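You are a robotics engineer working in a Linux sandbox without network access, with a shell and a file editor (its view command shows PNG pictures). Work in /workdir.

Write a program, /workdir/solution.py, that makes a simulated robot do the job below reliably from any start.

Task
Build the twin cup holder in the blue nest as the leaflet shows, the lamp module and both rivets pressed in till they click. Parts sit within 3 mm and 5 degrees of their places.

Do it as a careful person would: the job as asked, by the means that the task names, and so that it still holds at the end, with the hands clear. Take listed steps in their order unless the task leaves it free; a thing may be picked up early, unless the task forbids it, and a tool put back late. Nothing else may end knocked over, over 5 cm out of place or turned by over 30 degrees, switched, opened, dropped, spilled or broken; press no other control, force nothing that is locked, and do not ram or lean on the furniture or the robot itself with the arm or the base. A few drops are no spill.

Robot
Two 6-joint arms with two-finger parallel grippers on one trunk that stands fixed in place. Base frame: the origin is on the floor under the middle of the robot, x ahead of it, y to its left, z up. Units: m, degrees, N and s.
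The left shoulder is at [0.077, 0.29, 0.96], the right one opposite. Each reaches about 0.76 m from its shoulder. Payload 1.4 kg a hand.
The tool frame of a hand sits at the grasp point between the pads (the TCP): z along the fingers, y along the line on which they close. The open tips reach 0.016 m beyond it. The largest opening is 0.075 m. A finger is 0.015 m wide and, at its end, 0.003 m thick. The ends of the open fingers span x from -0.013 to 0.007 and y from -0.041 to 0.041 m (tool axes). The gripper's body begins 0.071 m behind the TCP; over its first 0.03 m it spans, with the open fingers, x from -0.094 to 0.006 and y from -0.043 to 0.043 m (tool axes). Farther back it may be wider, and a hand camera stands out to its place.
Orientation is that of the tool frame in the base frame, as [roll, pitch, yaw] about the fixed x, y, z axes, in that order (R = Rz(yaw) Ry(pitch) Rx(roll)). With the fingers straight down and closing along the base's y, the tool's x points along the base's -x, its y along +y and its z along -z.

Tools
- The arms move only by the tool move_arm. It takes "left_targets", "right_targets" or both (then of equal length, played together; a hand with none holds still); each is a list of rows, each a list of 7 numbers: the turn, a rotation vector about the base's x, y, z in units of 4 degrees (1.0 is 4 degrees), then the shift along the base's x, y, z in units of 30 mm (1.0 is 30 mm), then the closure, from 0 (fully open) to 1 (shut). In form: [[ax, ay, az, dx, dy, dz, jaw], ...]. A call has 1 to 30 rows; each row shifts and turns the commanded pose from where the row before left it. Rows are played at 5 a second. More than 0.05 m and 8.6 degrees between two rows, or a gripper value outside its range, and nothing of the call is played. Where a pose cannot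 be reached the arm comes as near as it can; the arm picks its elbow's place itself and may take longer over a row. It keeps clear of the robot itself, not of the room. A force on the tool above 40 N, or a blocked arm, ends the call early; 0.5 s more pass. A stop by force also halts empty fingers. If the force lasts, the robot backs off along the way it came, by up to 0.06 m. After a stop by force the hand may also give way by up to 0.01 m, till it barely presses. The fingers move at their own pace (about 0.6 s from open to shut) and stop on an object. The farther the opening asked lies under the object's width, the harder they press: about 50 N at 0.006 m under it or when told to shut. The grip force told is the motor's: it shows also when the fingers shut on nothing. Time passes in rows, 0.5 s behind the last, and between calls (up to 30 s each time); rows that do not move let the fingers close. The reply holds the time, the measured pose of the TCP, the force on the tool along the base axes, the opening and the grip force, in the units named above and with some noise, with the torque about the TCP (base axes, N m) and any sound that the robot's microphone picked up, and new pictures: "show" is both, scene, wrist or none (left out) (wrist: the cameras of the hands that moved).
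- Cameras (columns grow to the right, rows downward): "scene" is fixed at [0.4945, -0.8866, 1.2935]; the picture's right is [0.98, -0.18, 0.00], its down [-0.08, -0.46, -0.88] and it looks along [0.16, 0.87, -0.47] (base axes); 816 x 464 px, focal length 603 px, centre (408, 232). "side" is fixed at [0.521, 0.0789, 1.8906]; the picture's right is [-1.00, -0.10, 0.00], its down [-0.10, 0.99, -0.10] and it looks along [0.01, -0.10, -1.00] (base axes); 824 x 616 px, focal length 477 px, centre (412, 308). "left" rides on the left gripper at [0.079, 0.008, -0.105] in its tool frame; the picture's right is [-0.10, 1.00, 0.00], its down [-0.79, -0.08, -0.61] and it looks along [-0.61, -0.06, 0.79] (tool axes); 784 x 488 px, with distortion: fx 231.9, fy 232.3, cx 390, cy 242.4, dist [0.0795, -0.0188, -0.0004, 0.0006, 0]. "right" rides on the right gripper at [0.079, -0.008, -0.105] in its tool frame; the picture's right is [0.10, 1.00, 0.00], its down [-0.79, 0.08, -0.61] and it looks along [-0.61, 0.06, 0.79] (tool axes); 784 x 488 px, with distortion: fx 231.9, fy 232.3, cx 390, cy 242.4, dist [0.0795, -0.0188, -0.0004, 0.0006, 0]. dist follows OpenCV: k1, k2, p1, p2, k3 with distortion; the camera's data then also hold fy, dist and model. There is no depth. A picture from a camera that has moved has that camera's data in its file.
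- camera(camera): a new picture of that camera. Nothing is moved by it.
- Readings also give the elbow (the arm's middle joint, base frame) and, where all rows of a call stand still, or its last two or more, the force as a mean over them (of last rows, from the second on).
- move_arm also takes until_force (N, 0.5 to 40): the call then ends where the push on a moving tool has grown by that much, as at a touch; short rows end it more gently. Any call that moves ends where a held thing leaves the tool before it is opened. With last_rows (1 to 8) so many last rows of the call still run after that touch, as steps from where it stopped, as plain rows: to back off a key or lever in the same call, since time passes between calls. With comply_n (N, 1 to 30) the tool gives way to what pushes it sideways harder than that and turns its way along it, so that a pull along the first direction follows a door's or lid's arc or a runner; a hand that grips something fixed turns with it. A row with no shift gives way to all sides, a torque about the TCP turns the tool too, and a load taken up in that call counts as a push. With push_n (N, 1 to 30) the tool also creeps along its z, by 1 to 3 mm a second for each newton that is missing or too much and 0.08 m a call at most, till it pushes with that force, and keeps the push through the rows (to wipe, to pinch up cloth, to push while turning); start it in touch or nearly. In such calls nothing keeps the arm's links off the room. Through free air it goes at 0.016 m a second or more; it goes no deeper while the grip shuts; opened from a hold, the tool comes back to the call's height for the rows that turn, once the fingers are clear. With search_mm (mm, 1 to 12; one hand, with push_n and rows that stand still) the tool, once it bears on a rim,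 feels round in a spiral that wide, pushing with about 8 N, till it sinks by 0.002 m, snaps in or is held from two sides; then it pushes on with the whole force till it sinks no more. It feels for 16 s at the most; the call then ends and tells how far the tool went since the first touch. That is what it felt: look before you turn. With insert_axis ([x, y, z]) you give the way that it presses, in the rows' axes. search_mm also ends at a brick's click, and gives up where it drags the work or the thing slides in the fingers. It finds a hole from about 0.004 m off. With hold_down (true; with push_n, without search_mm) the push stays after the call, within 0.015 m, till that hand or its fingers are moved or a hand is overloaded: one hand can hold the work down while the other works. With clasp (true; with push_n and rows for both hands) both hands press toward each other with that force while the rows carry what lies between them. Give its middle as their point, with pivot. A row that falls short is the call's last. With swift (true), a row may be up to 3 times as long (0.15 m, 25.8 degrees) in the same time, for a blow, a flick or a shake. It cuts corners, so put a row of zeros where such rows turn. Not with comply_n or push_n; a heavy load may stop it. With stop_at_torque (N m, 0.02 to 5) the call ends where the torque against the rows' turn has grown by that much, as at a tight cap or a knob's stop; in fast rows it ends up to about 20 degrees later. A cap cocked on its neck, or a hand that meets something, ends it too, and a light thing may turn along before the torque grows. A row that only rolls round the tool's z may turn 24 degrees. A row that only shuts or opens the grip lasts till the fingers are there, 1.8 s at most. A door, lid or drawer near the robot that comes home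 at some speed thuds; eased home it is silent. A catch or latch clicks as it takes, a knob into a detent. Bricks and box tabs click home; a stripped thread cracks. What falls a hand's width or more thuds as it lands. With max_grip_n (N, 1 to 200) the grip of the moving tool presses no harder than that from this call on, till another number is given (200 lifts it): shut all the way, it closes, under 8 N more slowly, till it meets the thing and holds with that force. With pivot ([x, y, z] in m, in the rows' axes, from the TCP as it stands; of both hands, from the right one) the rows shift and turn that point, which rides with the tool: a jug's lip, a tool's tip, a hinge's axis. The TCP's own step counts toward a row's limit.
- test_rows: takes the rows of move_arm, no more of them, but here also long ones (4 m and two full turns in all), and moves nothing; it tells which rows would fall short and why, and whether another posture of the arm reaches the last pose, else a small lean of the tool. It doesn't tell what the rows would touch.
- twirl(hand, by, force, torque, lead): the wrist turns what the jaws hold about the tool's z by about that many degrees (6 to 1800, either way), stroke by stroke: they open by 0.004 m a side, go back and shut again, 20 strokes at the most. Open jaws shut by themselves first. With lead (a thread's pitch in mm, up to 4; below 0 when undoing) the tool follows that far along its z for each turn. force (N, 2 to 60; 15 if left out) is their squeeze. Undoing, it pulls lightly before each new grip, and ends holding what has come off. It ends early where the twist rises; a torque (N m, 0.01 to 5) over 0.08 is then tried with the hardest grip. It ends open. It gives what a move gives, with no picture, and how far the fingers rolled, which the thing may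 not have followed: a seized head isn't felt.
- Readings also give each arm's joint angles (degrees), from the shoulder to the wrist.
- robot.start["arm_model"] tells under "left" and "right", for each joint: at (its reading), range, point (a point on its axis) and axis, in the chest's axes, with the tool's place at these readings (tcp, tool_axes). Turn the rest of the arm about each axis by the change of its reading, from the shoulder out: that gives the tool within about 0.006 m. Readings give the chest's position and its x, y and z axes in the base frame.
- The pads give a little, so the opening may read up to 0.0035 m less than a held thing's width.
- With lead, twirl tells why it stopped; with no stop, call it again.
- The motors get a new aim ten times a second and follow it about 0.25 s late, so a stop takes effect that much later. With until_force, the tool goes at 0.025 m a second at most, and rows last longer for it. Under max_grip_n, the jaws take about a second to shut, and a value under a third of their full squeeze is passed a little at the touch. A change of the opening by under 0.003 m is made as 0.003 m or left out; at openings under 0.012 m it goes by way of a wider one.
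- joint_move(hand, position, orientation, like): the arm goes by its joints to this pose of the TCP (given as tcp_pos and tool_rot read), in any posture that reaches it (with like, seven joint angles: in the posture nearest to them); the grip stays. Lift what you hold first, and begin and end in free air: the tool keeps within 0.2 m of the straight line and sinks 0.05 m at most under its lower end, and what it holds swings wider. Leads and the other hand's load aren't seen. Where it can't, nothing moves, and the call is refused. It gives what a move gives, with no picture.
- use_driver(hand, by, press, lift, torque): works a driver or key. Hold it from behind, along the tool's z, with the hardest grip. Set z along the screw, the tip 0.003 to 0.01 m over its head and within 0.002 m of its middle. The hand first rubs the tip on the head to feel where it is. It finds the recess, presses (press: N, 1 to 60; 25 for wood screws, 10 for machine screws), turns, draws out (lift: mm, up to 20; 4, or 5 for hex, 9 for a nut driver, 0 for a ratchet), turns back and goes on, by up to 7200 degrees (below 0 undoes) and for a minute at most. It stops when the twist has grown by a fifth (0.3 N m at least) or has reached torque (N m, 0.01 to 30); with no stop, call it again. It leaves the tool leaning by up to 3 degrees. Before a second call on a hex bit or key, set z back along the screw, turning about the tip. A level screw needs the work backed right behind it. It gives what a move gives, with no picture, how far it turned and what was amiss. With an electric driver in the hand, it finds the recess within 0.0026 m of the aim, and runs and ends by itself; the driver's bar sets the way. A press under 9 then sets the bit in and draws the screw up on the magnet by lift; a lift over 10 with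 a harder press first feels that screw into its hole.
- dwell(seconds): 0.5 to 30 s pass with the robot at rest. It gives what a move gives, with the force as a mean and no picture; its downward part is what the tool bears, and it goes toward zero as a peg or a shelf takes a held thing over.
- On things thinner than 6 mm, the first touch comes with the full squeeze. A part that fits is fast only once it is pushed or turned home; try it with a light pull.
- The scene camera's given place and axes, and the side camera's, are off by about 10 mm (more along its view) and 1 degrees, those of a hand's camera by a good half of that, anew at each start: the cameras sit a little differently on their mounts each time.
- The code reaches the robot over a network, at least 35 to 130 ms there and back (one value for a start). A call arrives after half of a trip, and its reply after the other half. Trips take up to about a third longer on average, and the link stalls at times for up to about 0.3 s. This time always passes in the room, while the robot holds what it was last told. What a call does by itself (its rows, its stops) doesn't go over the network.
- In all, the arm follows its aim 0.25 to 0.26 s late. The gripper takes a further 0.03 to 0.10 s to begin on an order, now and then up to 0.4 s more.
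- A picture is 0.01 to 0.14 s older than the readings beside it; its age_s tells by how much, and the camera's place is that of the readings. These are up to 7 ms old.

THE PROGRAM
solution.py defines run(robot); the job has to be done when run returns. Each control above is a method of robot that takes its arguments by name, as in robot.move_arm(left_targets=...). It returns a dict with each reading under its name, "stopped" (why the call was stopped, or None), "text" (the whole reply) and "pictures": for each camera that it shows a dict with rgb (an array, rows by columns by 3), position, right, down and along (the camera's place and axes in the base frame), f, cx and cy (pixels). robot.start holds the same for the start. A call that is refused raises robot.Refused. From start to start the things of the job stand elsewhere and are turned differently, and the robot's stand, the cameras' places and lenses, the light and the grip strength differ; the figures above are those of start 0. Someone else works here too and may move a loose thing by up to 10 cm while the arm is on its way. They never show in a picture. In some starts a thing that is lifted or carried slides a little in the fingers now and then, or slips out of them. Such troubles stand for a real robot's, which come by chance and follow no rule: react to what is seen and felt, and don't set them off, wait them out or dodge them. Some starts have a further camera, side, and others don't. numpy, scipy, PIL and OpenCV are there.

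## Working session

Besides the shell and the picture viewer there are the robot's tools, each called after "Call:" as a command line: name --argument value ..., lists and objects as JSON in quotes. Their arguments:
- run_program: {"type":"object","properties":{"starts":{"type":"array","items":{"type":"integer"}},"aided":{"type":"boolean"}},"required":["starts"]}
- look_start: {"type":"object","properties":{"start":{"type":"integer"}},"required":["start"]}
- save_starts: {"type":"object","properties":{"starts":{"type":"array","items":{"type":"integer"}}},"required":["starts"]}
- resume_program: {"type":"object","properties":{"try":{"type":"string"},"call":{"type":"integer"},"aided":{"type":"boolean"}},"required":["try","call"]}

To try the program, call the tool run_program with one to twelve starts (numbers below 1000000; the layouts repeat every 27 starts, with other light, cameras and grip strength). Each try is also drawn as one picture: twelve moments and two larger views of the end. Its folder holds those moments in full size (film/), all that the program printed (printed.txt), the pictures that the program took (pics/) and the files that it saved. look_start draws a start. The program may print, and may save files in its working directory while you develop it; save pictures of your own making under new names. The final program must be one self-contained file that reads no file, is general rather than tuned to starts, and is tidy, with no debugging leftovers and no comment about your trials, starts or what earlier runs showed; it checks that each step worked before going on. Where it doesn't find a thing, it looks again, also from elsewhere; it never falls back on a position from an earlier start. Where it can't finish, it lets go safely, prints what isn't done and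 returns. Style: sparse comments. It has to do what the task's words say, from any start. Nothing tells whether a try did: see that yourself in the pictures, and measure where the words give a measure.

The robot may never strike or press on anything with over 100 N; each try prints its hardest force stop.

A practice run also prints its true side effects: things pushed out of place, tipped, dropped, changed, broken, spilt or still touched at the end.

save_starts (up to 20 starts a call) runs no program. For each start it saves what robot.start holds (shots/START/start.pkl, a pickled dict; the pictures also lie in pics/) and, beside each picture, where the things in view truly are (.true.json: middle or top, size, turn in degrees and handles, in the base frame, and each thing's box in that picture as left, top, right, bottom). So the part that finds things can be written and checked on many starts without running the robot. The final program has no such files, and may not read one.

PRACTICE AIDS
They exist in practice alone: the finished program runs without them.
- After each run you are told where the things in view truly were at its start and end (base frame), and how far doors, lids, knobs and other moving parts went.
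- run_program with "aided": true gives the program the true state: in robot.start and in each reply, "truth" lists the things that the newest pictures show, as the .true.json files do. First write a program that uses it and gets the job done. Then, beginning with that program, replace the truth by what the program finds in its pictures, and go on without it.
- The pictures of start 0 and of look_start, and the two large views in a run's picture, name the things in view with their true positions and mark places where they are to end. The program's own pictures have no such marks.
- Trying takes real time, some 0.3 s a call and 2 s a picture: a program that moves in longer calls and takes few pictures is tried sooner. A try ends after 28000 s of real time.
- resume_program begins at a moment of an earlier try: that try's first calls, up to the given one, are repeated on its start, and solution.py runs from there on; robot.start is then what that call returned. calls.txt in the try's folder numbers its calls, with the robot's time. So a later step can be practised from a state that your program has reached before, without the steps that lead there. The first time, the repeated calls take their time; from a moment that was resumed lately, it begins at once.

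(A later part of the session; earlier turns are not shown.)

```bash
cd /workdir && cat src/c_vision.py
```

```text
class View:
    """One picture with its lens; `node` is the frame of its camera."""

    def __init__(self, picture, node):
        self.node = node
        self.rgb = picture["rgb"]
        self.image = cv2.GaussianBlur(self.rgb.astype(np.float32), (0, 0), 0.6)
        self.f = np.array([picture["f"], picture.get("fy", picture["f"])], float)
        self.centre = np.array([picture["cx"], picture["cy"]], float) - 0.5
        self.dist = np.array(picture.get("dist", np.zeros(5)), float)
        self.size = np.array(self.rgb.shape[1::-1])

    def project(self, X):
        """Pixels of points in the camera's frame; far off for those outside the view."""
        x, y = np.moveaxis(X[..., :2] / np.maximum(X[..., 2:], 1e-4), -1, 0)
        k1, k2, p1, p2, k3 = self.dist
        r2 = np.minimum(x * x + y * y, 4.5)
        s = 1 + r2 * (k1 + r2 * (k2 + r2 * k3))
        return np.stack([x * s + 2 * p1 * x * y * (r2 < 4.5) + p2 * (r2 + 2 * x * x) * (r2 < 4.5),
                         y * s + 2 * p2 * x * y * (r2 < 4.5) + p1 * (r2 + 2 * y * y) * (r2 < 4.5)],
                        -1) * self.f + self.centre

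    def slope(self, X):
        """Change of the pixel with the point, as (points, 2, 3)."""
        uv = self.project(X)
        return np.stack([(self.project(X + e) - uv) * 1e6 for e in np.eye(3) * 1e-6], -1)

    def rays(self, uv):
        K = np.array([[self.f[0], 0, self.centre[0]], [0, self.f[1], self.centre[1]], [0, 0, 1]])
        flat = cv2.undistortPoints(np.asarray(uv, float).reshape(-1, 1, 2), K, self.dist)[:, 0]
        return np.c_[flat, np.ones(len(flat))]

    def inside(self, uv, margin=3):
        return ((uv > margin) & (uv < self.size - 1 - margin)).all(-1)

    def colours(self, uv):
        uv = uv.astype(np.float32)
        return cv2.remap(self.image, uv[..., 0], uv[..., 1], cv2.INTER_CUBIC, borderMode=cv2.BORDER_REPLICATE)


class Caster:
    """Casts a camera's rays at the modelled bodies."""

    def __init__(self, view, bodies):
        self.camera = view.node.T
        corners, colours, owners = [], [], []
        for k, body in enumerate(bodies):
            mesh, T = body.mesh, body.T
            tri = apply(inv(self.camera) @ T, mesh.V)[mesh.F]
            front = (np.linalg.det(tri) < -1e-15) & (tri[:, :, 2].max(1) > 0.005)
            light = 0.36 + 0.64 * np.clip(mesh.N[front] @ T[2, :3], -0.2, 1)
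            corners.append(tri[front])
            colours.append(mesh.colour[front] * light[:, None])
            owners.append(np.full(front.sum(), k))
        tri, self.colour, self.owner = np.vstack(corners), np.vstack(colours), np.concatenate(owners)
        self.solve = np.linalg.inv(tri.transpose(0, 2, 1))
        flat = tri[:, :, :2] / np.maximum(tri[:, :, 2:], 1e-4)
        behind = (tri[:, :, 2].min(1) < 0.005)[:, None]
        self.low, self.high = np.where(behind, -9, flat.min(1)), np.where(behind, 9, flat.max(1))

    def __call__(self, rays):
        """Depth, expected colour and body index (-1 for none) along each ray."""
        rays = rays / rays[:, 2:]
        nearness, face = np.zeros(len(rays)), np.full(len(rays), -1)
        cell = np.floor(rays[:, :2] * 6).astype(int) @ [1000, 1]
        for c in np.unique(cell):
            i = np.flatnonzero(cell == c)
            near = np.flatnonzero(((self.low <= rays[i, :2].max(0)) & (self.high >= rays[i, :2].min(0))).all(1))
            if len(near):
                a, b, c = (rays[i] @ self.solve[near, k].T for k in range(3))
                w = (a + b + c) * ((a >= 0) & (b >= 0) & (c >= 0))
                nearness[i] = w.max(1)
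                face[i] = np.where(nearness[i] > 0, near[w.argmax(1)], -1)
        way = rays @ self.camera[:3, :3].T
        reach = (TABLE_Z - self.camera[2, 3]) / np.minimum(way[:, 2], -1e-6)
        colour = np.where((reach * norm(way) < 2.0)[:, None], WOOD, WALL).astype(float)
        face[(nearness * reach < 1) & (reach > 0)] = -1
        colour[face >= 0] = self.colour[face[face >= 0]]
        return 1 / np.maximum(nearness, 1e-3), colour, np.where(face >= 0, self.owner[face], -1)


class Outline:
    """Points on the visible edges of the wanted bodies, with the colours expected on both sides."""

    def __init__(self, view, bodies, wanted, gap=3.0):
        self.view, self.bodies = view, wanted
        to_camera = inv(view.node.T)
        found = []
        for k, body in enumerate(wanted):
            mesh, T = body.mesh, to_camera @ body.T
            V, N = apply(T, mesh.V), mesh.N @ T[:3, :3].T
            a, b, f, g = mesh.edges.T
            one, two = (N[f] * V[a]).sum(1) < 0, (N[g] * V[a]).sum(1) < 0
            use = np.flatnonzero((one != two) | (one & mesh.sharp))
            a, b = a[use], b[use]
            span = norm(np.cross(unit(V[a]), unit(V[b]))) + 2.0 * ((V[a] * V[b]).sum(1) < 0)
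            count = np.floor(span * view.f[0] * 1.2 / gap + 0.6).astype(int)
            edge = np.repeat(np.arange(len(a)), count)
            t = ((np.arange(len(edge)) - np.repeat(np.cumsum(count) - count, count) + 0.5) / count[edge])[:, None]
            a, b = a[edge], b[edge]
            found.append(np.c_[V[a] * (1 - t) + V[b] * t, unit(V[b] - V[a]), mesh.V[a] * (1 - t) + mesh.V[b] * t,
                               np.full(len(a), k), a, b, t])
        found = np.vstack(found)
        found = found[(found[:, 2] > 0.015) & view.inside(view.project(found[:, :3]))]
        cast = Caster(view, bodies)
        found = found[cast(found[:, :3])[0] > found[:, 2] - 0.4 * MM]
        X = found[:, :3]
        slope = view.slope(X)
        along = unit(np.einsum("nij,nj->ni", slope, found[:, 3:6]))
        normal = np.c_[-along[:, 1], along[:, 0]]
        step = np.c_[np.linalg.solve(slope[:, :, :2], normal[:, :, None])[:, :, 0], np.zeros(len(X))]
        far_a, near_a, near_b, far_b = np.split(cast(np.vstack([X + s * step for s in (-2.2, -0.6, 0.6, 2.2)]))[1], 4)
        contrast = norm(near_b - near_a)
        crowded = (norm(far_a - near_a) + norm(far_b - near_b)) / np.maximum(contrast, 1)
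        keep = contrast > 0.2 * np.maximum(norm(near_a), norm(near_b))
        self.point, self.body, self.source = found[keep, 6:9], found[keep, 9].astype(int), found[keep, 10:]
        self.normal, self.before, self.after = normal[keep], near_a[keep], near_b[keep]
        self.trust = 1 / (1 + 2 * crowded[keep] ** 2)

    def world(self):
        T = np.array([body.T for body in self.bodies])[self.body]
        return np.einsum("nij,nj->ni", T[:, :3, :3], self.point) + T[:, :3, 3]

    def pixels(self):
        return self.view.project(apply(inv(self.view.node.T), self.world()))

    def response(self, offsets):
        """How well each offset along the normals looks like the expected edge (0 to 1), and the gradient there."""
        line = self.pixels()[:, None] + self.normal[:, None] * offsets[None, :, None]
        side = (self.normal[:, ::-1] * [0.7, -0.7])[:, None]
        profile = (self.view.colours(line + side) + self.view.colours(line - side)) / 2
        n = max(1, int(round(1.5 / (offsets[1] - offsets[0]))))
        padded = np.pad(profile, ((0, 0), (n, n), (0, 0)), mode="edge")
        before, after = padded[:, :-2 * n], padded[:, 2 * n:]
        expected = unit(self.after - self.before)[:, None]
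        rise = ((after - before) * expected).sum(-1)
        level = np.maximum(norm(after), norm(before)) + 12
        wanted = norm(self.after - self.before) / (np.maximum(norm(self.after), norm(self.before)) + 12)
        strength = np.clip(rise / level / (0.5 * wanted[:, None]), 0, 1)
        hue = sum(norm(seen / (norm(seen)[..., None] + 25) - (due / (norm(due)[:, None] + 25))[:, None]
                       * (norm(seen) / (norm(seen) + 25) * (norm(due)[:, None] + 25) / norm(due)[:, None])[..., None])
                  ** 2 for seen, due in ((before, self.before), (after, self.after)))
        gradient = np.gradient((profile * expected).sum(-1), axis=1)
        self.lit = np.clip((level.max(1) - 37) / 50, 0.1, 1)
        return strength * (rise / (norm(after - before) + 1)).clip(0) ** 2 / (1 + hue / 0.04), gradient

    def match(self, reach):
        """Looks along the normals for the edges; sets where each was seen and its weight."""
        if not len(self.point):
            self.seen, self.quality, self.lit = np.zeros((0, 2)), np.zeros(0), np.zeros(0)
            return
        offsets = np.arange(-reach - 2, reach + 2.01, 0.5)
        score, g = self.response(offsets)
        peak = np.zeros(g.shape, bool)
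        peak[:, 1:-1] = (g[:, 1:-1] > g[:, :-2]) & (g[:, 1:-1] >= g[:, 2:])
        score = score * (peak & (np.abs(offsets) <= reach))
        rows = np.arange(len(g))
        best = (score * np.exp(-(offsets / reach) ** 2)).argmax(1).clip(1, len(offsets) - 2)
        a, b, c = g[rows, best - 1], g[rows, best], g[rows, best + 1]
        offset = offsets[best] + 0.25 * ((a - c) / np.minimum(a - 2 * b + c, -1e-6)).clip(-1, 1)
        self.seen = self.pixels() + self.normal * offset[:, None]
        self.quality = np.where(score[rows, best] > 0.15, score[rows, best], 0)

    def residual(self):
        return ((self.seen - self.pixels()) * self.normal).sum(1)

    def normal_equations(self, scale):
        """Information matrix and gradient for the twists of the bodies, each in its own frame."""
        camera, r = self.view.node.T, self.residual()
        push = np.einsum("ni,nij->nj", self.normal, self.view.slope(apply(inv(camera), self.world()))) @ camera[:3, :3].T
        weight = self.quality * self.trust / (1 + (r / scale) ** 2) ** 2 / (1 + 0.3 * scale ** 2)
        H, g = np.zeros((6 * len(self.bodies),) * 2), np.zeros(6 * len(self.bodies))
        for k, body in enumerate(self.bodies):
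            mine, slot = self.body == k, slice(6 * k, 6 * k + 6)
            along = push[mine] @ body.T[:3, :3]
            J = np.c_[along, np.cross(self.point[mine], along)]
            H[slot, slot], g[slot] = J.T @ (J * weight[mine, None]), J.T @ (weight * r)[mine]
        return H, g

    def agreement(self, *bodies):
        """Count of the bodies' expected edge points, and the share of them that was seen in place."""
        mine = np.isin(self.body, [k for k, body in enumerate(self.bodies) if body in bodies])
        hit, weight = (self.quality > 0.2) & (np.abs(self.residual()) < 1.0), self.trust * self.lit
        return weight[mine].sum(), weight[mine & hit].sum() / (weight[mine].sum() + 2)


class Belief:
    """Joint Gaussian estimate of all uncertain frames: joint offsets, camera mounts, trays and parts."""

    def __init__(self):
        self.slots, self.cov, self.bodies = {}, np.zeros((0, 0)), []

    def node(self, name, parent=None, local=None, cov=None, mesh=None):
        node = Node(name, parent, local, mesh)
        if mesh is not None:
            self.bodies.append(node)
        if cov is not None:
            self.slots[node] = slice(len(self.cov), len(self.cov) + 6)
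            self.cov = np.pad(self.cov, (0, 6))
            self.loosen(node, cov)
        return node

    def loosen(self, node, cov):
        self.cov[self.slots[node], self.slots[node]] += cov

    def reset(self, node, cov):
        self.cov[self.slots[node]] = self.cov[:, self.slots[node]] = 0
        self.loosen(node, cov)

    def state(self):
        return [node.local for node in self.slots], self.cov.copy()

    def restore(self, state):
        for node, local in zip(self.slots, state[0]):
            node.local = local
        self.cov = state[1].copy()

    def lever(self, body, camera):
        """How the body's pose, as the camera sees it, changes with the state."""
        A, to_body = np.zeros((6, len(self.cov))), inv(body.T)
        for sign, frame in ((1, body), (-1, camera)):
            for node in frame.lineage():
                if node in self.slots:
                    A[:, self.slots[node]] += sign * adjoint(to_body @ node.T)
        return A

    def fuse(self, view, wanted, reaches=(8, 5, 3, 2, 1.5), prior=None):
        """Corrects the estimate till the wanted bodies' outlines lie on the picture's edges."""
        means, drawn = (prior or self.state())[0], None
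        for reach in reaches:
            if drawn is None or (len(drawn) and np.percentile(norm(outline.pixels() - drawn), 95) > 1.5):
                outline = Outline(view, self.bodies, wanted)
                drawn = outline.pixels()
            outline.match(reach)
            A = np.vstack([self.lever(body, view.node) for body in wanted])
            gain, shift = self.cov @ A.T, np.concatenate([twist(inv(m) @ n.local) for n, m in zip(self.slots, means)])
            for _ in range(3):
                H, g = outline.normal_equations(0.3 * reach)
                mix = np.linalg.inv(np.eye(len(H)) + H @ A @ gain)
                shift = gain @ mix @ (g + H @ A @ shift)
                for (node, slot), mean in zip(self.slots.items(), means):
                    node.local = mean @ pose(shift[slot][:3], shift[slot][3:])
        self.cov = self.cov - gain @ mix @ H @ gain.T
        self.cov = (self.cov + self.cov.T) / 2
        return outline

    def sweep(self, view, wanted, node, trials, blur=2, count=1):
        """The node's most promising distinct poses among trial moves in its own frame."""
        outline = Outline(view, self.bodies, wanted, gap=4.0)
        if len(outline.point) < 8:
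            return []
        use = slice(None, None, len(outline.point) // 250 + 1)
        X, normal, trust = outline.world()[use].astype(np.float32), outline.normal[use], outline.trust[use]
        expected = unit(outline.after - outline.before)[use].astype(np.float32)
        moves = node.T @ trials @ inv(node.T)
        moves = inv(view.node.T) @ (np.linalg.inv(moves) if node in view.node.lineage() else moves)
        soft, scores, marks = cv2.GaussianBlur(view.image, (0, 0), blur), [], []
        for some in np.array_split(moves.astype(np.float32), len(moves) // 1000 + 1):
            uv = view.project(X @ some[:, :3, :3].transpose(0, 2, 1) + some[:, None, :3, 3])
            before, after = (cv2.remap(soft, (uv + s * normal).astype(np.float32), None, cv2.INTER_LINEAR)
                             for s in (-blur, blur))
            rise = ((after - before) * expected).sum(-1)
            fit = np.tanh(4 * rise / (np.maximum(norm(after), norm(before)) + 20)) * np.abs(rise) / (norm(after - before) + 1)
            scores.append((fit * view.inside(uv)) @ trust)
            marks.append(uv[:, ::len(X) // 8])
        scores, marks, found = np.concatenate(scores), np.concatenate(marks), []
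        for _ in range(count):
            found.append(node.local @ trials[scores.argmax()])
            scores[norm(marks - marks[scores.argmax()]).mean(1) < 4 * blur] = -np.inf
        return found

    def best_fit(self, view, wanted, node, slack, sweeps, enough, reaches=(8, 6, 4, 3, 2, 1.5), margin=0.05):
        """Fits from the estimate as it stands and, till enough edges agree, from swept poses of the node."""
        prior = self.state()
        outline = self.fuse(view, wanted, reaches, prior)
        best = outline.agreement(*wanted)[1], outline, self.state()
        for trials, blur, count in sweeps:
            self.restore(prior)
            for local in self.sweep(view, wanted, node, trials, blur, count) if best[0] < enough else []:
                if best[0] < enough:
                    self.restore(prior)
                    self.loosen(node, slack)
                    node.local = local
                    outline = self.fuse(view, wanted, (4 * blur, 6, 4, 3, 2, 1.5), prior)
                    if outline.agreement(*wanted)[1] - margin > best[0]:
                        best = outline.agreement(*wanted)[1] - margin, outline, self.state()
        self.restore(best[2])
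        return best[1]

    def likeliest(self, view, body, guesses, cov, reaches=(8, 6, 4, 3, 2, 1.5)):
        """Fits a body from each guess at its pose, the earlier ones favoured; returns the best one's outline."""
        prior, best = self.state(), None
        for guess in guesses:
            self.restore(prior)
            self.reset(body, cov)
            body.local = guess
            outline = self.fuse(view, [body], reaches)
            if best is None or outline.agreement(body)[1] > best[0] + 0.05:
                best = outline.agreement(body)[1], outline, self.state()
        self.restore(best[2])
        return best[1]


def grid(**axes):
    """Trial poses over the named axes (x, y, z in mm; roll, pitch, yaw in degrees), each as (limit, step)."""
    values = [np.arange(-axes[k][0], axes[k][0] + 1e-6, axes[k][1]) if k in axes else [0.0]
              for k in ("x", "y", "z", "roll", "pitch", "yaw")]
    values = np.stack(np.meshgrid(*values), -1).reshape(-1, 6)
    trials = np.tile(np.eye(4), (len(values), 1, 1))
    trials[:, :3, :3], trials[:, :3, 3] = Rotation.from_rotvec(values[:, 3:] * DEG).as_matrix(), values[:, :3] * MM
    return trials
```

```bash
cd /workdir && cat src/d_arm.py src/e_cell.py
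```

```text
PAD = np.array([0, 0, 11]) * MM
# The joints stick, so every fine pose is approached with each joint running the same way.
SENSE = np.array([1, 1, 1, -1, 1, 1])
RUN_UP = np.array([1.8, 1.0, 1.6, 1.2, 2.0, 2.2])
LAG = np.array([0.27, 0.65, 0.45, 0.67, 0.51, 0.59])
STIFFNESS = np.array([80, 80, 80, 10, 10, 10]) * DEG
CLEAR_Z = 0.85


def tool_pose(point, azimuth, tilt):
    """Tool pose with the pads at the point (mm), the fingers leaning by tilt towards the azimuth."""
    return place(*point, azimuth) @ pose(turn=(0, np.pi - tilt * DEG, 0)) @ pose(-PAD)


def wobble(shift, turn):
    """Covariance of a tool whose wrist is off by these millimetres and degrees."""
    lever = adjoint(place(z=-240))
    return lever @ spread(shift, turn) @ lever.T + spread(0, turn / 2)


def spin(angles):
    T = np.tile(np.eye(4), (len(angles), 1, 1))
    T[:, 0, 0] = T[:, 1, 1] = np.cos(angles * DEG)
    T[:, 1, 0] = np.sin(angles * DEG)
    T[:, 0, 1] = -T[:, 1, 0]
    return T


class Hand:
    """One arm: its kinematics with their learnt errors, and the rows waiting to be played."""

    def __init__(self, name, start, belief):
        self.name, self.belief, self.side = name, belief, 1 if name == "left" else -1
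        model, chest = start["arm_model"][name], np.array(start["chest position"])
        self.joints = np.flatnonzero(norm(np.array(model["axis"])) > 0.5)
        self.zero, self.range = np.array(model["at"])[self.joints], np.array(model["range"])[self.joints]
        frames = [pose(chest + model["point"][k], Rotation.align_vectors([model["axis"][k]], [[0, 0, 1]])[0].as_rotvec())
                  for k in self.joints]
        frames.append(pose(chest + model["tcp"], turn_of(np.array(model["tool_axes"]).T)))
        self.links = [inv(a) @ b for a, b in zip([np.eye(4)] + frames, frames)]
        self.bones, self.errors = [Node("bone")], []
        for _ in self.joints:
            self.errors.append(belief.node("joint", self.bones[-1], cov=spread(0.3, (0.05, 0.05, 2.0))))
            self.bones.append(Node("bone", self.errors[-1]))
        self.tool = belief.node("tool", self.bones[-1], cov=spread(1, 0.2))
        self.grip = belief.node("grip", self.tool, pose(PAD), spread(0, 0))
        self.jaws = [belief.node("jaw", self.tool, mesh=jaw_mesh(s)) for s in (1, -1)]
        belief.node("palm", self.tool, mesh=palm_mesh())
        self.read(start)
        picture = start["pictures"][name]
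        mount = pose(picture["position"], turn_of(np.array([picture[k] for k in ("right", "down", "along")]).T))
        self.camera = belief.node("camera", self.tool, inv(self.reading) @ mount, spread(5, 0.4))
        self.aim, self.last, self.lead = self.reading, self.q, SENSE * LAG
        self.rows, self.closure, self.goal, self.arrived = [], 1 - self.gap / 75, None, True
        self.held, self.width, self.idle_lead, self.picked_at = None, 0, self.lead, None

    def read(self, reply):
        self.reading = pose(reply[self.name + "_tcp_pos"],
                            Rotation.from_euler("xyz", reply[self.name + "_tool_rot"], degrees=True).as_rotvec())
        self.q = self.solve([self.reading], np.array(reply[self.name + "_joint angles"])[self.joints], True)[0][0]
        self.gap, self.force = reply[self.name + "_finger_gap"] / MM, np.array(reply[self.name + "_ft_force"])
        for bone, turn, link in zip(self.bones, spin(np.r_[0, self.q - self.zero]), self.links):
            bone.local = turn @ link
        for jaw, s in zip(self.jaws, (1, -1)):
            jaw.local = place(y=s * self.gap / 2)

    def forward(self, q, as_read=False):
        """Tool poses and Jacobians for rows of joint readings: the true ones, or those the robot would tell."""
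        links = self.links if as_read else [a @ e.local for a, e in zip(self.links, self.errors + [self.tool])]
        T, frames = np.tile(links[0], (len(q), 1, 1)), []
        for angles, link in zip((q - self.zero).T, links[1:]):
            frames.append(T)
            T = T @ spin(angles) @ link
        axes, points = (np.stack([F[:, :3, k] for F in frames], -1) for k in (2, 3))
        return T, np.concatenate([np.cross(axes, T[:, :3, 3:] - points, axis=1), axes], 1)

    def solve(self, poses, seed=(0, 40, 80, 30, 90, 0), as_read=False):
        """Joint readings for the tool poses, and how far (m) each stays off."""
        poses, weight = np.array(poses), np.array([1, 1, 1, 0.2, 0.2, 0.2])
        q = np.zeros((len(poses), 6)) + seed
        low = np.maximum(self.range[:, 0], [-180, -180, 20, -180, -180, -180])
        for _ in range(40):
            T, J = self.forward(q, as_read)
            turn = Rotation.from_matrix(poses[:, :3, :3] @ T[:, :3, :3].transpose(0, 2, 1)).as_rotvec()
            error, J = np.c_[poses[:, :3, 3] - T[:, :3, 3], turn] * weight, J * weight[:, None]
            if norm(error).max() < 2e-6:
                break
            across = J.transpose(0, 2, 1)
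            step = np.linalg.solve(across @ J + 1e-5 * np.eye(6), across @ error[:, :, None])[:, :, 0] / DEG
            q = np.clip(q + step / np.maximum(1, np.abs(step).max(1) / 20)[:, None], low, self.range[:, 1])
        return q, norm(error)

    def room(self, poses):
        """Degrees left to the nearest joint limit or to a stretched elbow at each pose."""
        q, off = self.solve(poses)
        room = np.minimum(q - self.range[:, 0], self.range[:, 1] - q).min(1)
        return np.minimum(room, (q[:, 2] - 34) / 1.5) - off / MM

    def queue(self, joints):
        for q, T in zip(joints, self.forward(np.array(joints), True)[0]):
            turn, shift = turn_of(T @ inv(self.aim)) / (4 * DEG), (T[:3, 3] - self.aim[:3, 3]) / (30 * MM)
            parts = int(max(norm(turn) / 2.1, norm(shift) / 1.6)) + 1
            self.rows += [[*map(float, np.r_[turn, shift] / parts), float(self.closure)]] * parts
            self.aim, self.last = T, q

    def pause(self, rows=1):
        self.queue([self.last] * rows)

    def open_to(self, gap):
        self.closure = np.clip(1 - gap / 75, 0, 1)

    def steps(self, a, b, step):
        return int(max(norm(b[:3, 3] - a[:3, 3]) / (step * MM), norm(turn_of(b @ inv(a))) / (7.5 * DEG))) + 1

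    def slide(self, goal, step=15):
        """Straight move from the commanded pose."""
        here = self.forward([self.last - self.lead])[0][0]
        shift, turn = goal[:3, 3] - here[:3, 3], turn_of(goal @ inv(here))
        path = [pose(here[:3, 3] + t * shift, t * turn) @ pose(turn=turn_of(here))
                for t in np.linspace(0, 1, self.steps(here, goal, step) + 1)[1:]]
        self.queue(self.solve(path, self.last)[0] + self.lead)

    def hang(self):
        """How far the fingers or what they hold reach below the tool point."""
        if self.held is None:
            return 0.02
        return max(0.02, self.tool.T[2, 3] - apply(self.held.T, self.held.mesh.V)[:, 2].min())

    def travel(self, goal, floor=CLEAR_Z):
        """Goes up, across above the floor and down to the goal."""
        self.tool.local, self.goal, self.arrived = np.eye(4), None, True
        laden = self.held is not None and np.ptp(self.held.mesh.V[:, 1]) > 0.2
        self.belief.reset(self.tool, wobble(1.5, 1.0 if laden else 0.45))
        level = floor + self.hang()
        here = self.forward([self.last - self.lead])[0][0]
        if here[2, 3] < level:
            self.slide(raised(here, (level - here[2, 3]) / MM), 22)
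            self.pause()
        over = raised(goal, max(0, level - goal[2, 3]) / MM)
        a, b = self.last - self.lead, self.solve([over])[0][0]
        count = max(self.steps(here, over, 40), int(np.abs(b - a).max() / 9) + 1)
        seeds = a + np.linspace(0, 1, count + 1)[1:, None] * (b - a)
        path = self.forward(seeds)[0]
        path[:, 2, 3] = np.maximum(path[:, 2, 3], level)
        self.queue(self.solve(path, seeds)[0] + self.lead)
        if over[2, 3] > goal[2, 3] + 5 * MM:
            self.pause()
            self.slide(goal, 25)

    def settle(self, goal, height=22):
        """Comes down on the goal from above, the joints run up so that their lag is known."""
        heights = np.array([1, 1, 0.85, 0.6, 0.33, 0.14, 0.04, 0]) * height
        run_up = np.array([1, 1, 0.55, 0.22, 0.06, 0, 0, 0])[:, None] * RUN_UP * SENSE
        q = self.solve([raised(goal, h) for h in heights], self.last)[0]
        self.queue(q + self.lead - run_up)
        self.goal = q[-1]

    def plunge(self, goal, rows=4):
        """Goes straight down from a settled pose."""
        height = (self.tool.T[2, 3] - goal[2, 3]) / MM
        heights = height * (1 - np.linspace(0, 1, max(rows, int(height / 8)) + 1)[1:]) ** 1.3
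        self.queue(self.solve([raised(goal, h) for h in heights], self.q)[0] + self.lead)
        self.goal = None

    def top_up(self, goal):
        """Sends the joints further by what they fell short of the goal."""
        self.queue(np.linspace(self.last, self.last + 0.8 * (self.solve([goal], self.q)[0][0] - self.q), 4)[1:])

    def glide(self, way):
        """Goes straight by so many millimetres, the joints that turn back first taking up their lag."""
        lengths = np.r_[0, 2, 5, np.arange(10, norm(way), 10), norm(way)]
        q = self.solve([place(*unit(way) * length) @ self.tool.T for length in lengths], self.q)[0]
        self.queue(q + self.lead + LAG * (np.tanh(q[3] - q[0]) - SENSE))

    def rise(self, height):
        self.glide(np.array([0, 0, height]))

    def strain(self, q, force, point=PAD):
        """How far the joints must be sent beyond q to push with this force at a point of the tool."""
        (T,), (J,) = self.forward([q])
        return J.T @ np.r_[force, np.cross(T[:3, :3] @ point, force)] / STIFFNESS

    def bear(self, q, force, rows=3):
        """Aims at the joint readings q while pushing with a force."""
        self.queue(np.linspace(self.last, q + self.lead - SENSE * LAG + self.strain(q, force), rows + 1)[1:])

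    def learn(self):
        """Takes what the last approach fell short by into the lead."""
        if self.goal is not None:
            miss = norm((self.forward([self.goal])[0][0] - self.tool.T)[:3, 3]) / MM
            self.lead = np.clip(self.lead + (self.goal - self.q) * np.clip(0.3 + miss / 8, 0.4, 0.9), -5, 5)
        self.goal = None

    def take(self, part, local):
        """Counts a part as held at this pose in the grip."""
        self.width, self.idle_lead, self.picked_at = self.gap, self.lead, (part.parent, part.local)
        part.parent, part.local, self.held = self.grip, local, part
        if part.name == "mat":
            part.mesh = mat_mesh((self.gap + 0.3) / 15)

    def release(self, parent):
        """Counts the held part as left where it is."""
        part, self.held, self.lead = self.held, None, self.idle_lead
        part.hang_on(parent)
        if part.name == "mat":
            part.mesh = mat_mesh()
        return part

    def resync(self):
        self.rows, self.aim, self.last, self.goal = [], self.reading, self.q, None


class GiveUp(Exception):
    """The job cannot be finished."""


class Lost(Exception):
    """A thing is not where it was thought to be."""


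class Blocked(Exception):
    """A move through free air ended early."""


def on_table(shift, turn):
    return spread((shift, shift, 0), (0, 0, turn))


HAND_SWEEPS = (grid(x=(14, 2), y=(14, 2), z=(15, 3)), 2, 2), (grid(x=(32, 4), y=(32, 4), z=(28, 4)), 3, 3)
GRIP_SWEEPS = (grid(x=(10.5, 1.5), z=(10.5, 1.5), pitch=(24, 3)), 2, 3),
NEAR, WIDE = (7, 5, 3, 2, 1.5), (12, 9, 6, 4, 3, 2, 1.5)


class Cell:
    """The robot together with what it knows of the table."""

    def __init__(self, robot):
        self.robot, self.belief, self.clicks = robot, Belief(), 0
        self.hands = [Hand(name, robot.start, self.belief) for name in ("left", "right")]
        self.nest = self.belief.node("nest", None, place(z=-500), spread(0, 0), nest_mesh())
        self.trays, self.kits = {}, {}
        for hand in self.hands:
            tray = self.trays[hand] = self.belief.node("tray", None, place(z=-500), spread(0, 0),
                                                       tray_mesh(hand.side < 0))
            kit = [("mat", mat_mesh(), -134, 87, 0), ("ring", ring_mesh(), -134, -24, 7),
                   ("rivet", rivet_mesh(), -134, -110, 0)]
            kit += [("finger", finger_mesh(), -220, y, -10.3) for y in (-20, 35, 90)]
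            kit += ([("housing", housing_mesh(), 0, 0, 0)] if hand.side > 0 else
                    [("plate", plate_mesh(), 0, 0, 7), ("lamp", lamp_mesh(), -220, -85, 0)])
            self.kits[hand] = [self.belief.node(name, tray, place(*at), spread((0.5, 0.5, 0.2), (0.3, 0.3, 1)), mesh)
                               for name, mesh, *at in kit]

    def parts(self, name):
        return [body for body in self.belief.bodies if body.name == name]

    def around(self, base):
        """The base and all that stands on it."""
        return [body for body in self.belief.bodies if base in body.lineage()]

    def scenery(self):
        return [body for body in self.belief.bodies if not any(hand.tool in body.lineage() for hand in self.hands)]

    def play(self, show="none", touching=False):
        """Plays the waiting rows of both hands together; returns the last reply."""
        moving, reply = [hand for hand in self.hands if hand.rows], None
        while any(hand.rows for hand in moving):
            count, targets = min(30, max(len(hand.rows) for hand in moving)), {}
            for hand in moving:
                still = [[0.0] * 6 + [float(hand.closure)]] * count
                targets[hand.name + "_targets"], hand.rows = (hand.rows + still)[:count], hand.rows[count:]
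            reply = self.robot.move_arm(**targets, show="none" if any(hand.rows for hand in moving) else show)
            self.clicks += "snap" in reply["text"]
            cut_short = reply["stopped"] or "out of reach" in reply["text"]
            for hand in self.hands:
                hand.read(reply)
                if cut_short:
                    hand.resync()
            for hand in self.hands:
                if hand.held is not None and (hand.gap < hand.width / 2 or "left the tool" in reply["text"]):
                    hand.resync()
                    raise Lost(hand.release(None))
            if cut_short and not touching:
                raise Blocked()
        for hand in moving:
            hand.learn()
        return reply

    def anchor(self, hand):
        """Restates the commanded pose outright, since rows only add to it."""
        self.play()
        angles = np.zeros(7)
        angles[hand.joints] = hand.q
        turn = Rotation.from_matrix(hand.aim[:3, :3]).as_euler("xyz", degrees=True)
        try:
            hand.read(self.robot.joint_move(hand=hand.name, position=hand.aim[:3, 3].tolist(),
                                            orientation=turn.tolist(), like=angles.tolist()))
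            hand.lead = SENSE * LAG
        except self.robot.Refused:
            say('anchor refused')
            pass

    def picture(self, hand):
        """Plays what is waiting and takes a picture with this hand's camera."""
        if any(other.rows for other in self.hands if other is not hand):
            self.play()
        if not hand.rows:
            hand.pause()
        reply = self.play("wrist")
        self.belief.loosen(hand.tool, wobble(0.4, 0.08))
        return View(reply["pictures"][hand.name], hand.camera)

    def fit_held(self, hand, view):
        """Sees how the held part sits in the fingers, where it may have slid."""
        self.belief.loosen(hand.grip, spread((0.4, 0.02, 0.4), (0.1, 0.8, 0.1)))
        self.belief.best_fit(view, [hand.held], hand.grip, spread((4, 0.3, 4), (1, 10, 1)), GRIP_SWEEPS, 0.45,
                             (4, 3, 2, 1.5), 0.25)

    def fit_scene(self, hand, view, bodies):
        """Sees where the hand stands among the bodies; returns their outline."""
        arrived, hand.arrived = hand.arrived, False
        return self.belief.best_fit(view, bodies, hand.tool, wobble(5, 0.5), HAND_SWEEPS, 0.65 if arrived else 0.5,
                                    WIDE if arrived else NEAR)

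    def look(self, hand, thing):
        """Takes a picture and fits what is held, and the thing with all that stands round it."""
        view, bodies = self.picture(hand), self.around(thing.lineage()[-1])
        if hand.held is not None:
            self.fit_held(hand, view)
        state, before = self.belief.state(), hand.tool.pose_in(thing)
        outline = self.fit_scene(hand, view, bodies)
        if norm((hand.tool.pose_in(thing) - before)[:3, 3]) > 25 * MM:
            # The rest of the table tells whether it is the hand that is off or the thing.
            say('NOTE jump', tw(inv(before) @ hand.tool.pose_in(thing)))
            self.belief.restore(state)
            hand.arrived = True
            outline = self.fit_scene(hand, view, self.scenery())
        if outline.agreement(*bodies)[1] < 0.35:
            self.belief.restore(state)
            raise Lost(thing)
        return outline

    def spots(self, view, mask, height):
        """Where the mask's patches lie on a level plane, with their pixel counts."""
        _, _, stats, centres = cv2.connectedComponentsWithStats(mask.astype(np.uint8))
        camera = view.node.T
        rays = view.rays(centres) @ camera[:3, :3].T
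        points = camera[:3, 3] + rays * ((height - camera[2, 3]) / np.minimum(rays[:, 2:], -1e-3))
        keep = (points[:, 0] > 0.2) & (points[:, 0] < 0.82) & (stats[:, 4] >= 6) & (np.arange(len(points)) > 0)
        return points[keep] / MM, stats[keep, 4]

    def find_camera(self, hand, view):
        """Finds how the camera sits on the hand from the fingers in its picture."""
        state, sweep = self.belief.state(), (grid(x=(15, 1.5), y=(16.5, 1.5), z=(15, 3)), 2, 2)
        outline = self.belief.best_fit(view, hand.jaws, hand.camera, spread(0, 0), [sweep], 0.8, NEAR)
        if outline.agreement(*hand.jaws)[1] > 0.55:
            return True
        self.belief.restore(state)
        return False

    def find_tray(self, hand, view):
        """Finds the hand's tray by its row of three orange noses."""
        red, green, blue = view.image.transpose(2, 0, 1)
        noses, _ = self.spots(view, (red > 1.7 * green + 8) & (red > 2.2 * blue + 8), 0.776)
        noses, tray, state = noses[noses[:, 1] * hand.side > 0], self.trays[hand], self.belief.state()
        for a in noses:
            for b in noses:
                span, middle = b - a, (a + b) / 2
                if 85 < span[1] < 140 and abs(span[0]) < 45 and norm(noses - middle).min() < 9:
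                    yaw = np.arctan2(-span[0], span[1]) / DEG
                    tray.local = place(*middle[:2], TABLE_Z / MM + TRAY_TOP, yaw) @ place(231, -35)
                    self.belief.reset(tray, on_table(80, 10))
                    outline = self.belief.fuse(view, self.around(tray), (10, 14, 14, 10, 8, 5, 3, 2, 1.5))
                    if outline.agreement(*self.around(tray))[1] > 0.55:
                        return True
                    self.belief.restore(state)
        return False

    def find_nest(self, view):
        """Finds the blue nest, with whatever stands in it."""
        red, green, blue = view.image.transpose(2, 0, 1)
        patches, areas = self.spots(view, (blue > 1.6 * red + 8) & (blue > 1.15 * green), TABLE_Z + NEST_TOP * MM)
        near = np.abs(patches[:, 1]) < 300
        if not near.any() or areas[near].max() < 150:
            return False
        state, bodies = self.belief.state(), self.around(self.nest)
        self.nest.local = place(*patches[near][areas[near].argmax(), :2], TABLE_Z / MM, yaw_of(self.nest.T))
        self.belief.reset(self.nest, on_table(60, 15))
        sweep = grid(x=(70, 5), y=(90, 5), yaw=(32, 4)), 3, 3
        if self.belief.best_fit(view, bodies, self.nest, spread(0, 0), [sweep], 0.7).agreement(*bodies)[1] > 0.45:
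            return True
        self.belief.restore(state)
        return False

    def survey(self):
        """Finds the camera mounts, both trays and the nest, from further viewpoints where one is missed."""
        mounted, trays, nest_seen = set(), set(), False
        views = ((340, 230, 1010, 0, 20, 75), (400, 150, 960, -25, 35, 20), (380, 300, 980, 10, 15, 60),
                 (330, 120, 1000, -15, 25, 40), (420, 220, 950, -10, 25, 75), (300, 260, 960, 0, 10, 50))
        for k, (x, y, z, azimuth, tilt, gap) in enumerate(views):
            if k >= 2 and nest_seen and len(trays) == 2:
                return
            for hand in self.hands:
                hand.open_to(gap)
                hand.travel(tool_pose((x, hand.side * y, z), hand.side * azimuth, tilt))
                hand.pause(2)
            self.play(touching=True)
            for hand in self.hands:
                view = self.picture(hand)
                if hand in mounted:
                    self.belief.fuse(view, hand.jaws, (2, 1.5))
                elif self.find_camera(hand, view):
                    mounted.add(hand)
                else:
                    continue
                if hand in trays:
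                    self.fit_scene(hand, view, self.around(self.trays[hand]))
                elif self.find_tray(hand, view):
                    trays.add(hand)
                if k >= 1 and hand in trays:
                    nest_seen = self.find_nest(view) or nest_seen
        if not nest_seen or len(trays) < 2:
            raise GiveUp("the nest and both trays were not found")
```

```bash
cd /workdir && cat src/f_plan.py dev/harness.py dev/t4.py dev/t7.py; cat tools/sm.py tools/l.sh
```

```text
class Kind:
    """How a sort of part is held and how it goes in; lengths in millimetres."""

    def __init__(self, grips, play, entry, caught, turns=1, slack=2):
        self.grips, self.play, self.entry, self.caught, self.slack = grips, play, entry, caught, slack
        self.turns = [place(yaw=360 * k / turns) for k in range(turns)]


# A grip is x, y, the height of the lowest fingertip corner, the azimuth and the width, in the part's frame.
# Then come the extra opening, the heights over the seat at which a part enters and is surely in, its symmetry,
# and how far off a seated part may seem in a picture.
KINDS = {
    "nest": Kind([(-5, y, RECESS_Z + 1, a, 25.5) for y in (0, -112, 112) for a in (0, -6, 6, -12, 12)], 24, 9, 0),
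    "housing": Kind([(0, 0, 38, 0, 37)], 16, NEST_TOP - RECESS_Z, 5, 2),
    "mat": Kind([(22.5, 0, 9, 0, 14)], 15, RIM_Z - FLOOR_Z, 4),
    "finger": Kind([(0, 0, 36, 0, 20), (0, 0, 36, 180, 20), (0, 0, 36, 90, 10), (0, 0, 36, -90, 10)], 14,
                   RIM_Z - POCKET_Z, 27, slack=4),
    "lamp": Kind([(0, 0, 1.5, 0, 17.6), (0, 0, 1.5, 90, 27.7)], 12, 12, 9.7, 2),
    "ring": Kind([(0, 40.8, 1, 0, 3.7), (0, -40.8, 1, 0, 3.7)], 14, 10, 4, 24),
    "plate": Kind([(0, 0, -1.5, 0, 33), (0, 0, 0.5, 0, 33)], 18, 5, 4.2, 2),
    "rivet": Kind([(0, 0, 2, 0, 16)], 12, 18, 10, 24),
}
SNAPPING, TAMPED = ("lamp", "rivet"), ("lamp", "rivet", "finger")
FORCES = (7, 13, 18, 22, 26, 30, 34)
TILTS = np.arange(10, 52.1, 3)
TIP = np.array([6.4, 0, 16]) * MM


def grip_pose(grip, tilt):
    x, y, low, azimuth, _ = grip
    rise = (TIP - PAD) / MM @ [np.sin(tilt * DEG), 0, np.cos(tilt * DEG)]
    return tool_pose((x, y, low + rise), azimuth, tilt)


class Relief:
    """Height map of the table and all on it, to keep the hand clear."""
    CORNER, SIZE = np.array([150, -700]), (1400, 750)

    def __init__(self, bodies):
        faces = np.vstack([apply(b.T, b.mesh.V)[b.mesh.F[b.mesh.N @ b.T[2, :3] > 0.1]] for b in bodies]) / MM
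        height = np.full(self.SIZE, TABLE_Z / MM, np.float32)
        for face in faces[np.argsort(faces[:, :, 2].max(1))]:
            cv2.fillConvexPoly(height, np.round(face[:, :2] - self.CORNER).astype(np.int32), face[:, 2].max())
        self.maps = {m: cv2.dilate(height, np.ones((2 * m - 1, 2 * m - 1))) for m in (1, 3, 6)}
        rings = jaw_mesh(1).V[4:-4].reshape(-1, 4, 3)
        self.jaw = np.vstack([rings[:-1] * t + rings[1:] * (1 - t) for t in (0, 0.25, 0.5, 0.75)]).reshape(-1, 3)
        body = [(x, y * s, z) for x in (-94, -45, 6) for y, z in ((0, -71), (43, -71), (66, -101)) for s in (-1, 1)]
        body += [(79 + 18 * np.cos(a), y, -105 + 18 * np.sin(a)) for a in np.arange(8) * np.pi / 4
                 for y in range(-28, 29, 8)]
        self.body = np.array(body) * MM

    def depths(self, poses, points, margin):
        """How far (mm) each point lies under the relief at each pose."""
        X = (points @ poses[:, :3, :3].transpose(0, 2, 1) + poses[:, None, :3, 3]) / MM
        cell = np.clip(np.round(X[..., :2] - self.CORNER).astype(int), 0, np.array(self.SIZE[::-1]) - 1)
        return self.maps[margin][cell[..., 1], cell[..., 0]] - X[..., 2]

    def depth(self, poses, points, margin):
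        return self.depths(poses, points, margin).max(1)

    def resting(self, mesh, poses):
        """The level poses, each sunk and tilted till the shape rests lowest on the relief."""
        feet = mesh.V[np.abs(mesh.V[:, 2]) < 0.1 * MM]
        feet = feet[::len(feet) // 90 + 1]
        depths = np.vstack([self.depths(some, feet, 3) for some in np.array_split(poses, 20)]).astype(np.float32)
        leans = grid(roll=(12, 3), pitch=(20, 4))
        lifts = np.array([(depths - np.float32(feet @ lean[2, :3] / MM)).max(1) for lean in leans])
        poses = poses @ leans[(lifts + 0.02 * np.array([[lean_of(lean)] for lean in leans])).argmin(0)]
        poses[:, 2, 3] += lifts.min(0) * MM
        return poses

    def crowding(self, tools, gap):
        """A cost for each tool pose: none in the clear, over 50 where the hand would touch something."""
        jaws = np.vstack([(self.jaw + [0, gap / 2 * MM, 0]) * [1, s, 1] for s in (-1, 1)])
        return (50 * (self.depth(tools, jaws, 1) > 0.3) + 2 * (self.depth(tools, jaws, 3) > 0.3)
                + 50 * (self.depth(tools, self.body, 3) > -2) + 3 * (self.depth(tools, self.body, 6) > -7))


def awkwardness(hand, tools, rise, relief, gap):
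    """Cost of working at each tool pose, and up to `rise` above it."""
    room = np.minimum(hand.room(tools), hand.room(raised(tools, rise)))
    return np.maximum(0, 16 - room) ** 2 / 30 + 50 * (room < 1) + relief.crowding(tools, gap)


def choose_grip(hand, part, seat, relief):
    """The cheapest way for a hand to take a part to its seat: cost, grip, tilt, and the turns at both ends."""
    kind, options = KINDS[part.name], []
    for grip in kind.grips:
        cost, turns = TILTS / 8 + abs((grip[3] + 45) % 90 - 45) / 6 + 6 * (abs(grip[1]) > 100), []
        for T, rise, gap in ((part.T, 50, grip[4] + kind.play), (seat, kind.entry + 30, grip[4] + 6)):
            tools = np.array([T @ turn @ grip_pose(grip, tilt) for tilt in TILTS for turn in kind.turns])
            costs = awkwardness(hand, tools, rise, relief, gap).reshape(len(TILTS), -1)
            cost = cost + costs.min(1)
            turns.append(costs.argmin(1))
        k = cost.argmin()
        options.append((cost[k], grip, TILTS[k], kind.turns[turns[0][k]], kind.turns[turns[1][k]]))
    return min(options, key=lambda option: option[0])


def seats(side):
    """Where the parts of one side belong, in the housing's frame."""
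    well = place(y=side * WELL_Y)
    return {"mat": [raised(well, FLOOR_Z)], "ring": [raised(well, RIM_Z)],
            "finger": [well @ place(yaw=side * angle) @ place(POCKET_R, 0, POCKET_Z) for angle in POCKET_ANGLES],
            "lamp": [place(z=RIM_Z)], "plate": [place(z=POST_Z)],
            "rivet": [place(side * BOSS_X, 0, POST_Z + PLATE_THICK)]}


# ---- development harness
import json, os, pickle, time, io
np.set_printoptions(precision=2, suppress=True, linewidth=170)
DEV = dict(n=0, calls=0, t=0.0, robot=None, log=open('log.txt', 'w') if __name__ != 'offline' else None, save=True)
MESH = dict(tray=tray_mesh, nest=nest_mesh, housing=housing_mesh, mat=mat_mesh, finger=finger_mesh, lamp=lamp_mesh,
            ring=ring_mesh, plate=plate_mesh, rivet=rivet_mesh, palm=palm_mesh)
def say(*a):
    s = f"[{DEV['calls']} {DEV['t']:.0f}s] " + ' '.join(str(x) for x in a)
    if DEV['log']: DEV['log'].write(s + '\n'); DEV['log'].flush()
    else: print(s)
def tw(T): return twist(T) * np.r_[[1000] * 3, [1 / DEG] * 3]
class Pk(pickle.Pickler):
    def persistent_id(s, o):
        if isinstance(o, type) and globals().get(o.__name__) is o and o.__module__ == __name__: return ('c', o.__name__)
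        if isinstance(o, Mesh): return ('m', None)
        if o is DEV['robot'] and o is not None: return ('r', None)
class Upk(pickle.Unpickler):
    def persistent_load(s, p): return globals()[p[1]] if p[0] == 'c' else DEV['robot'] if p[0] == 'r' else 'mesh'
def dump(o, f):
    with open(f, 'wb') as h: Pk(h).dump(o)
def remesh(belief):
    made, k = {}, 0
    for b in belief.bodies:
        if b.name == 'jaw': b.mesh = jaw_mesh(1 - 2 * (k % 2)); k += 1
        elif b.name == 'tray': b.mesh = tray_mesh('tray' in made); made['tray'] = 1
        else: b.mesh = made.setdefault(b.name, None) or made.__setitem__(b.name, MESH[b.name]()) or made[b.name]
def undump(f): return Upk(open(f, 'rb')).load()
class Proxy:
    def __init__(s, r): s.r, s.start, s.Refused = r, r.start, r.Refused
    def __getattr__(s, name):
        def f(**k):
            o = getattr(s.r, name)(**k); DEV['calls'] += 1; DEV['t'] = o.get('time', DEV['t'])
            if 'truth' in o:
                DEV['truth'] = o['truth']
                if o['truth']: open('truth.txt', 'a').write(json.dumps([DEV['calls'], o['truth']]) + '\n')
            if o.get('stopped'): say('STOPPED', o['stopped'])
            extra = [l for l in o.get('text', '').split('\n') if not l.startswith(('left_', 'right_', 'time', 'chest', 'left joints', 'right joints', 'stops so far')) and name != 'camera']
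            if extra: say('TEXT', extra)
            DEV['last'] = o
            return o
        return f
def overlay(view, o, k=2):
    im = (255 * (view.rgb[:340, :, ::-1] / 255.) ** .6).astype(np.uint8)
    im = cv2.resize(im, None, fx=k, fy=k, interpolation=cv2.INTER_CUBIC)
    ok = (o.quality > 0.2) & (np.abs(o.residual()) < 1)
    for (u, v), q in zip(o.pixels(), ok):
        cv2.circle(im, (int((u + .5) * k * 16 - 8), int((v + .5) * k * 16 - 8)), 11, (0, 255, 0) if q else (0, 0, 255), -1, cv2.LINE_AA, 4)
    return im
_fuse = Belief.fuse
def fuse(s, view, wanted, *a, **k):
    t = time.process_time(); DEV['n'] += 1; n = DEV['n']
    before = {b: b.pose_in(view.node) for b in wanted}
    if DEV['save']:
        os.makedirs('fit', exist_ok=True)
        image, rgb = view.image, view.rgb; view.image = view.rgb = None; view.call = DEV['calls']
        dump((s, view, wanted, a, k), f'fit/{n:03d}.pkl'); view.image, view.rgb = image, rgb
    o = _fuse(s, view, wanted, *a, **k)
    say('fit', n, '%.1fs' % (time.process_time() - t), ' '.join('%s:%d/%.2f/%.1f' % (b.name, *o.agreement(b), norm(tw(inv(before[b]) @ b.pose_in(view.node))[:3])) for b in wanted if o.agreement(b)[0] > 3))
    if DEV['save']: cv2.imwrite(f'fit/{n:03d}.jpg', overlay(view, o), [1, 88])
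    return o
Belief.fuse = fuse
def truth(name): return [(t['centre'], t['yaw'] + 90, t['tilt']) for t in DEV.get('truth', []) if name in t['name']]
def checkpoint(job, tag):
    os.makedirs('ck', exist_ok=True); dump(job, f"ck/{DEV['calls']:03d}_{tag}.pkl"); say('CHECKPOINT', tag)
def resume(path):
    job = undump(path); remesh(job.belief); DEV['calls'] = int(os.path.basename(path).split('_')[0]); return job
def begin(robot):
    DEV['robot'] = Proxy(robot); DEV['truth'] = robot.start.get('truth', []); return DEV['robot']
def terr(b):
    c = apply(b.T, (b.mesh.V.min(0) + b.mesh.V.max(0)) / 2)
    ts = [t for t in DEV.get('truth') or [] if b.name in t['name']]
    if not ts: return np.full(4, np.nan)
    t = min(ts, key=lambda t: norm(np.array(t['centre']) - c))
    return np.r_[(np.array(t['centre']) - c) / MM, t['tilt']]
def err(part, parent):
    a, b = terr(part), terr(parent)
    return np.r_[a[:3] - b[:3], a[3]].round(1)
def run(robot):
    r=begin(robot)
    if FROM: 
        c = resume(FROM)
        for hand in c.hands: hand.read(robot.start)
    else:
        c=Job(r);c.survey();checkpoint(c,'survey')
    try:
        if c.home is None:
            c.draw_nest();checkpoint(c,'drawn')
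        for k,s in list(enumerate(c.steps()))[len(c.fitted):UPTO]:
            c.step(*s);checkpoint(c,f'{k}{s[1]}')
        if UPTO>15:
            c.return_nest()
            for h in c.hands: c.park(h)
            c.play()
    except (GiveUp,Lost,Blocked) as e:
        say('GIVEUP',repr(e));print('GIVEUP',repr(e), len(c.fitted));checkpoint(c,'lost')
def run(robot):
    r=begin(robot)
    c=Job(r);c.survey();checkpoint(c,'survey')
    c.hook_nest()
# sm.py 'glob': anomalies per run
import re,glob,sys,numpy as np
for d in sorted(glob.glob('/workdir/runs/'+sys.argv[1])):
    out=[];name='nest';cur=None;tries=0
    for l in open(d+'/log.txt'):
        m=re.match(r'\[(\d+) (\d+)s\] (.*)',l)
        if not m: continue
        c,t=m[1],m[3]
        k=re.match(r'INSTALL (\w+) (\w+)',t)
        if k: name=k[1]+k[2][0].upper();tries=0;flag=False
        if t.startswith('LOST') or t.startswith('BLOCKED') or t.startswith('GIVEUP') or t.startswith('NOTE'): out.append(f'{c}:{name}:{t[:50]}')
        if t.startswith('STOPPED'): out.append(f'{c}:{name}:STOP('+t[32:62]+')')
        if t.startswith('TEXT') and 'snap' not in t and 'stopped in' not in t: out.append(f'{c}:{name}:'+t[7:70])
        if t.startswith('seen'):
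            tries+=1
            if tries>1: out.append(f'{c}:{name}:try{tries}')
        k=re.search(r'place miss.*grip \[(.*?)\](?: ERR \[(.*?)\])?',t)
        if k and not flag:
            g=np.array(k[1].split(),float);e=np.array((k[2] or '0 0 0 0').split(),float)
            if np.hypot(g[0],g[2])>2.5 or abs(g[4])>4 or np.linalg.norm(e[:3])>2.6: out.append(f'{c}:{name}:grip({g[0]:.1f},{g[2]:.1f},{g[4]:.0f}°)err{e}');flag=True
    print(d.split('/')[-1],' '.join(out[:int(sys.argv[2]) if len(sys.argv)>2 else 12]))
#!/bin/sh
# l.sh RUN from to [width] [fit]
grep -v "CHECKPOINT\|anchor" /workdir/runs/$1/log.txt | awk -v a=$2 -v b=$3 -v f=$5 '{c=substr($1,2)+0} c>=a&&c<=b&&(f||$3!="fit")' | sed 's/np.float64//g; s/\([0-9]\.[0-9][0-9]\)[0-9]*/\1/g' | tr -s ' ' | cut -c1-${4:-150}
```

```bash
cd /workdir && tools/l.sh 027_start23 0 99 200; tools/l.sh 027_start7 0 99 200; tools/l.sh 024_start24 0 99 200
```

```text
[6 10s] NOTE hook left [(0.00), (-0.00), (66.74), (0.75)] [-32.38 -41.21 25.57 29.25 134.4 -11.52]
[9 18s] fetch miss 31.16 [ 0.24 0.77 0.72 -0.92 0.51 0.46]
[10 21s] fetch miss 1.85 [ 0.18 0.87 0.49 -0.8 0.48 0.41]
[12 24s] haul 4.25 3 -5 [4.25 1.47 1.92] [ 6. -1.5 5.6]
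[13 25s] haul 9.25 2.12 -5.0 [-10. 0.74 1.91] [11.8 -3.6 1.8]
[14 26s] haul 11.45 2.96 -5.0 [-12.8 0.7 2.59] [10.3 -2. 2.6]
[15 28s] haul 14.23 4.14 -5.0 [-12.23 0.53 2.08] [ 9.9 -1.2 2. ]
[16 30s] STOPPED stopped in row 4 (left hand): the arm was blocked (hand on something outside); the commanded pose is now the measured one
[16 30s] TEXT ['stopped in row 4 (left hand): the arm was blocked (hand on something outside); the commanded pose is now the measured one']
[16 30s] haul 8.92 5.25 -5.0 [-20.3 1.99 -6.73] [0.8 0.6 0. ]
[20 38s] nest at [650.48 76.76 740. 0. 0. -3.36]
[6 12s] NOTE hook right [(0.46), (0.76), (0.86), (-0.46)] [-34.22 -66.55 25.4 -20.22 134.26 8.27]
[9 19s] fetch miss 28.89 [ 0.18 1.18 -0.13 -0.07 0.33 0.37]
[10 22s] fetch miss 1.38 [ 0.19 1.11 0.06 -0.32 0.43 0.44]
[12 25s] haul 2.69 3 -5 [ 2.69 -1.04 0.75] [6.4 2.7 4.8]
[13 26s] haul 11.08 2.31 -5.0 [-6.61 -0.5 1.6 ] [5.8 0.6 3.6]
[14 28s] STOPPED stopped in row 4 (right hand): the arm was blocked (hand on something outside); the commanded pose is now the measured one
[14 28s] TEXT ['stopped in row 4 (right hand): the arm was blocked (hand on something outside); the commanded pose is now the measured one']
[14 28s] haul 4.91 2.74 -5.0 [-21.17 -1.89 -5.5 ] [ 0.4 0.4 -0.1]
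[18 36s] nest at [669.52 6.63 740. 0. 0. 5.11]
[6 10s] nest left 5.00 (-5, 0, 9, 0, 25.5) 40.0 [463.32 93.45 740. 0. 0. 0. ]
[9 19s] fetch miss 32.02 [ 0.28 0.8 0.41 -0.6 0.58 0.44]
[10 22s] LOST nest
[13 29s] nest at [732.89 63.95 740. 0. 0. -19.19]
[13 29s] nest right 90.23 (-5, -112, 9, 12, 25.5) 52.0 [463.32 93.45 740. 0. 0. 0. ]
[13 29s] GIVEUP GiveUp('the nest could not be brought within reach')
```

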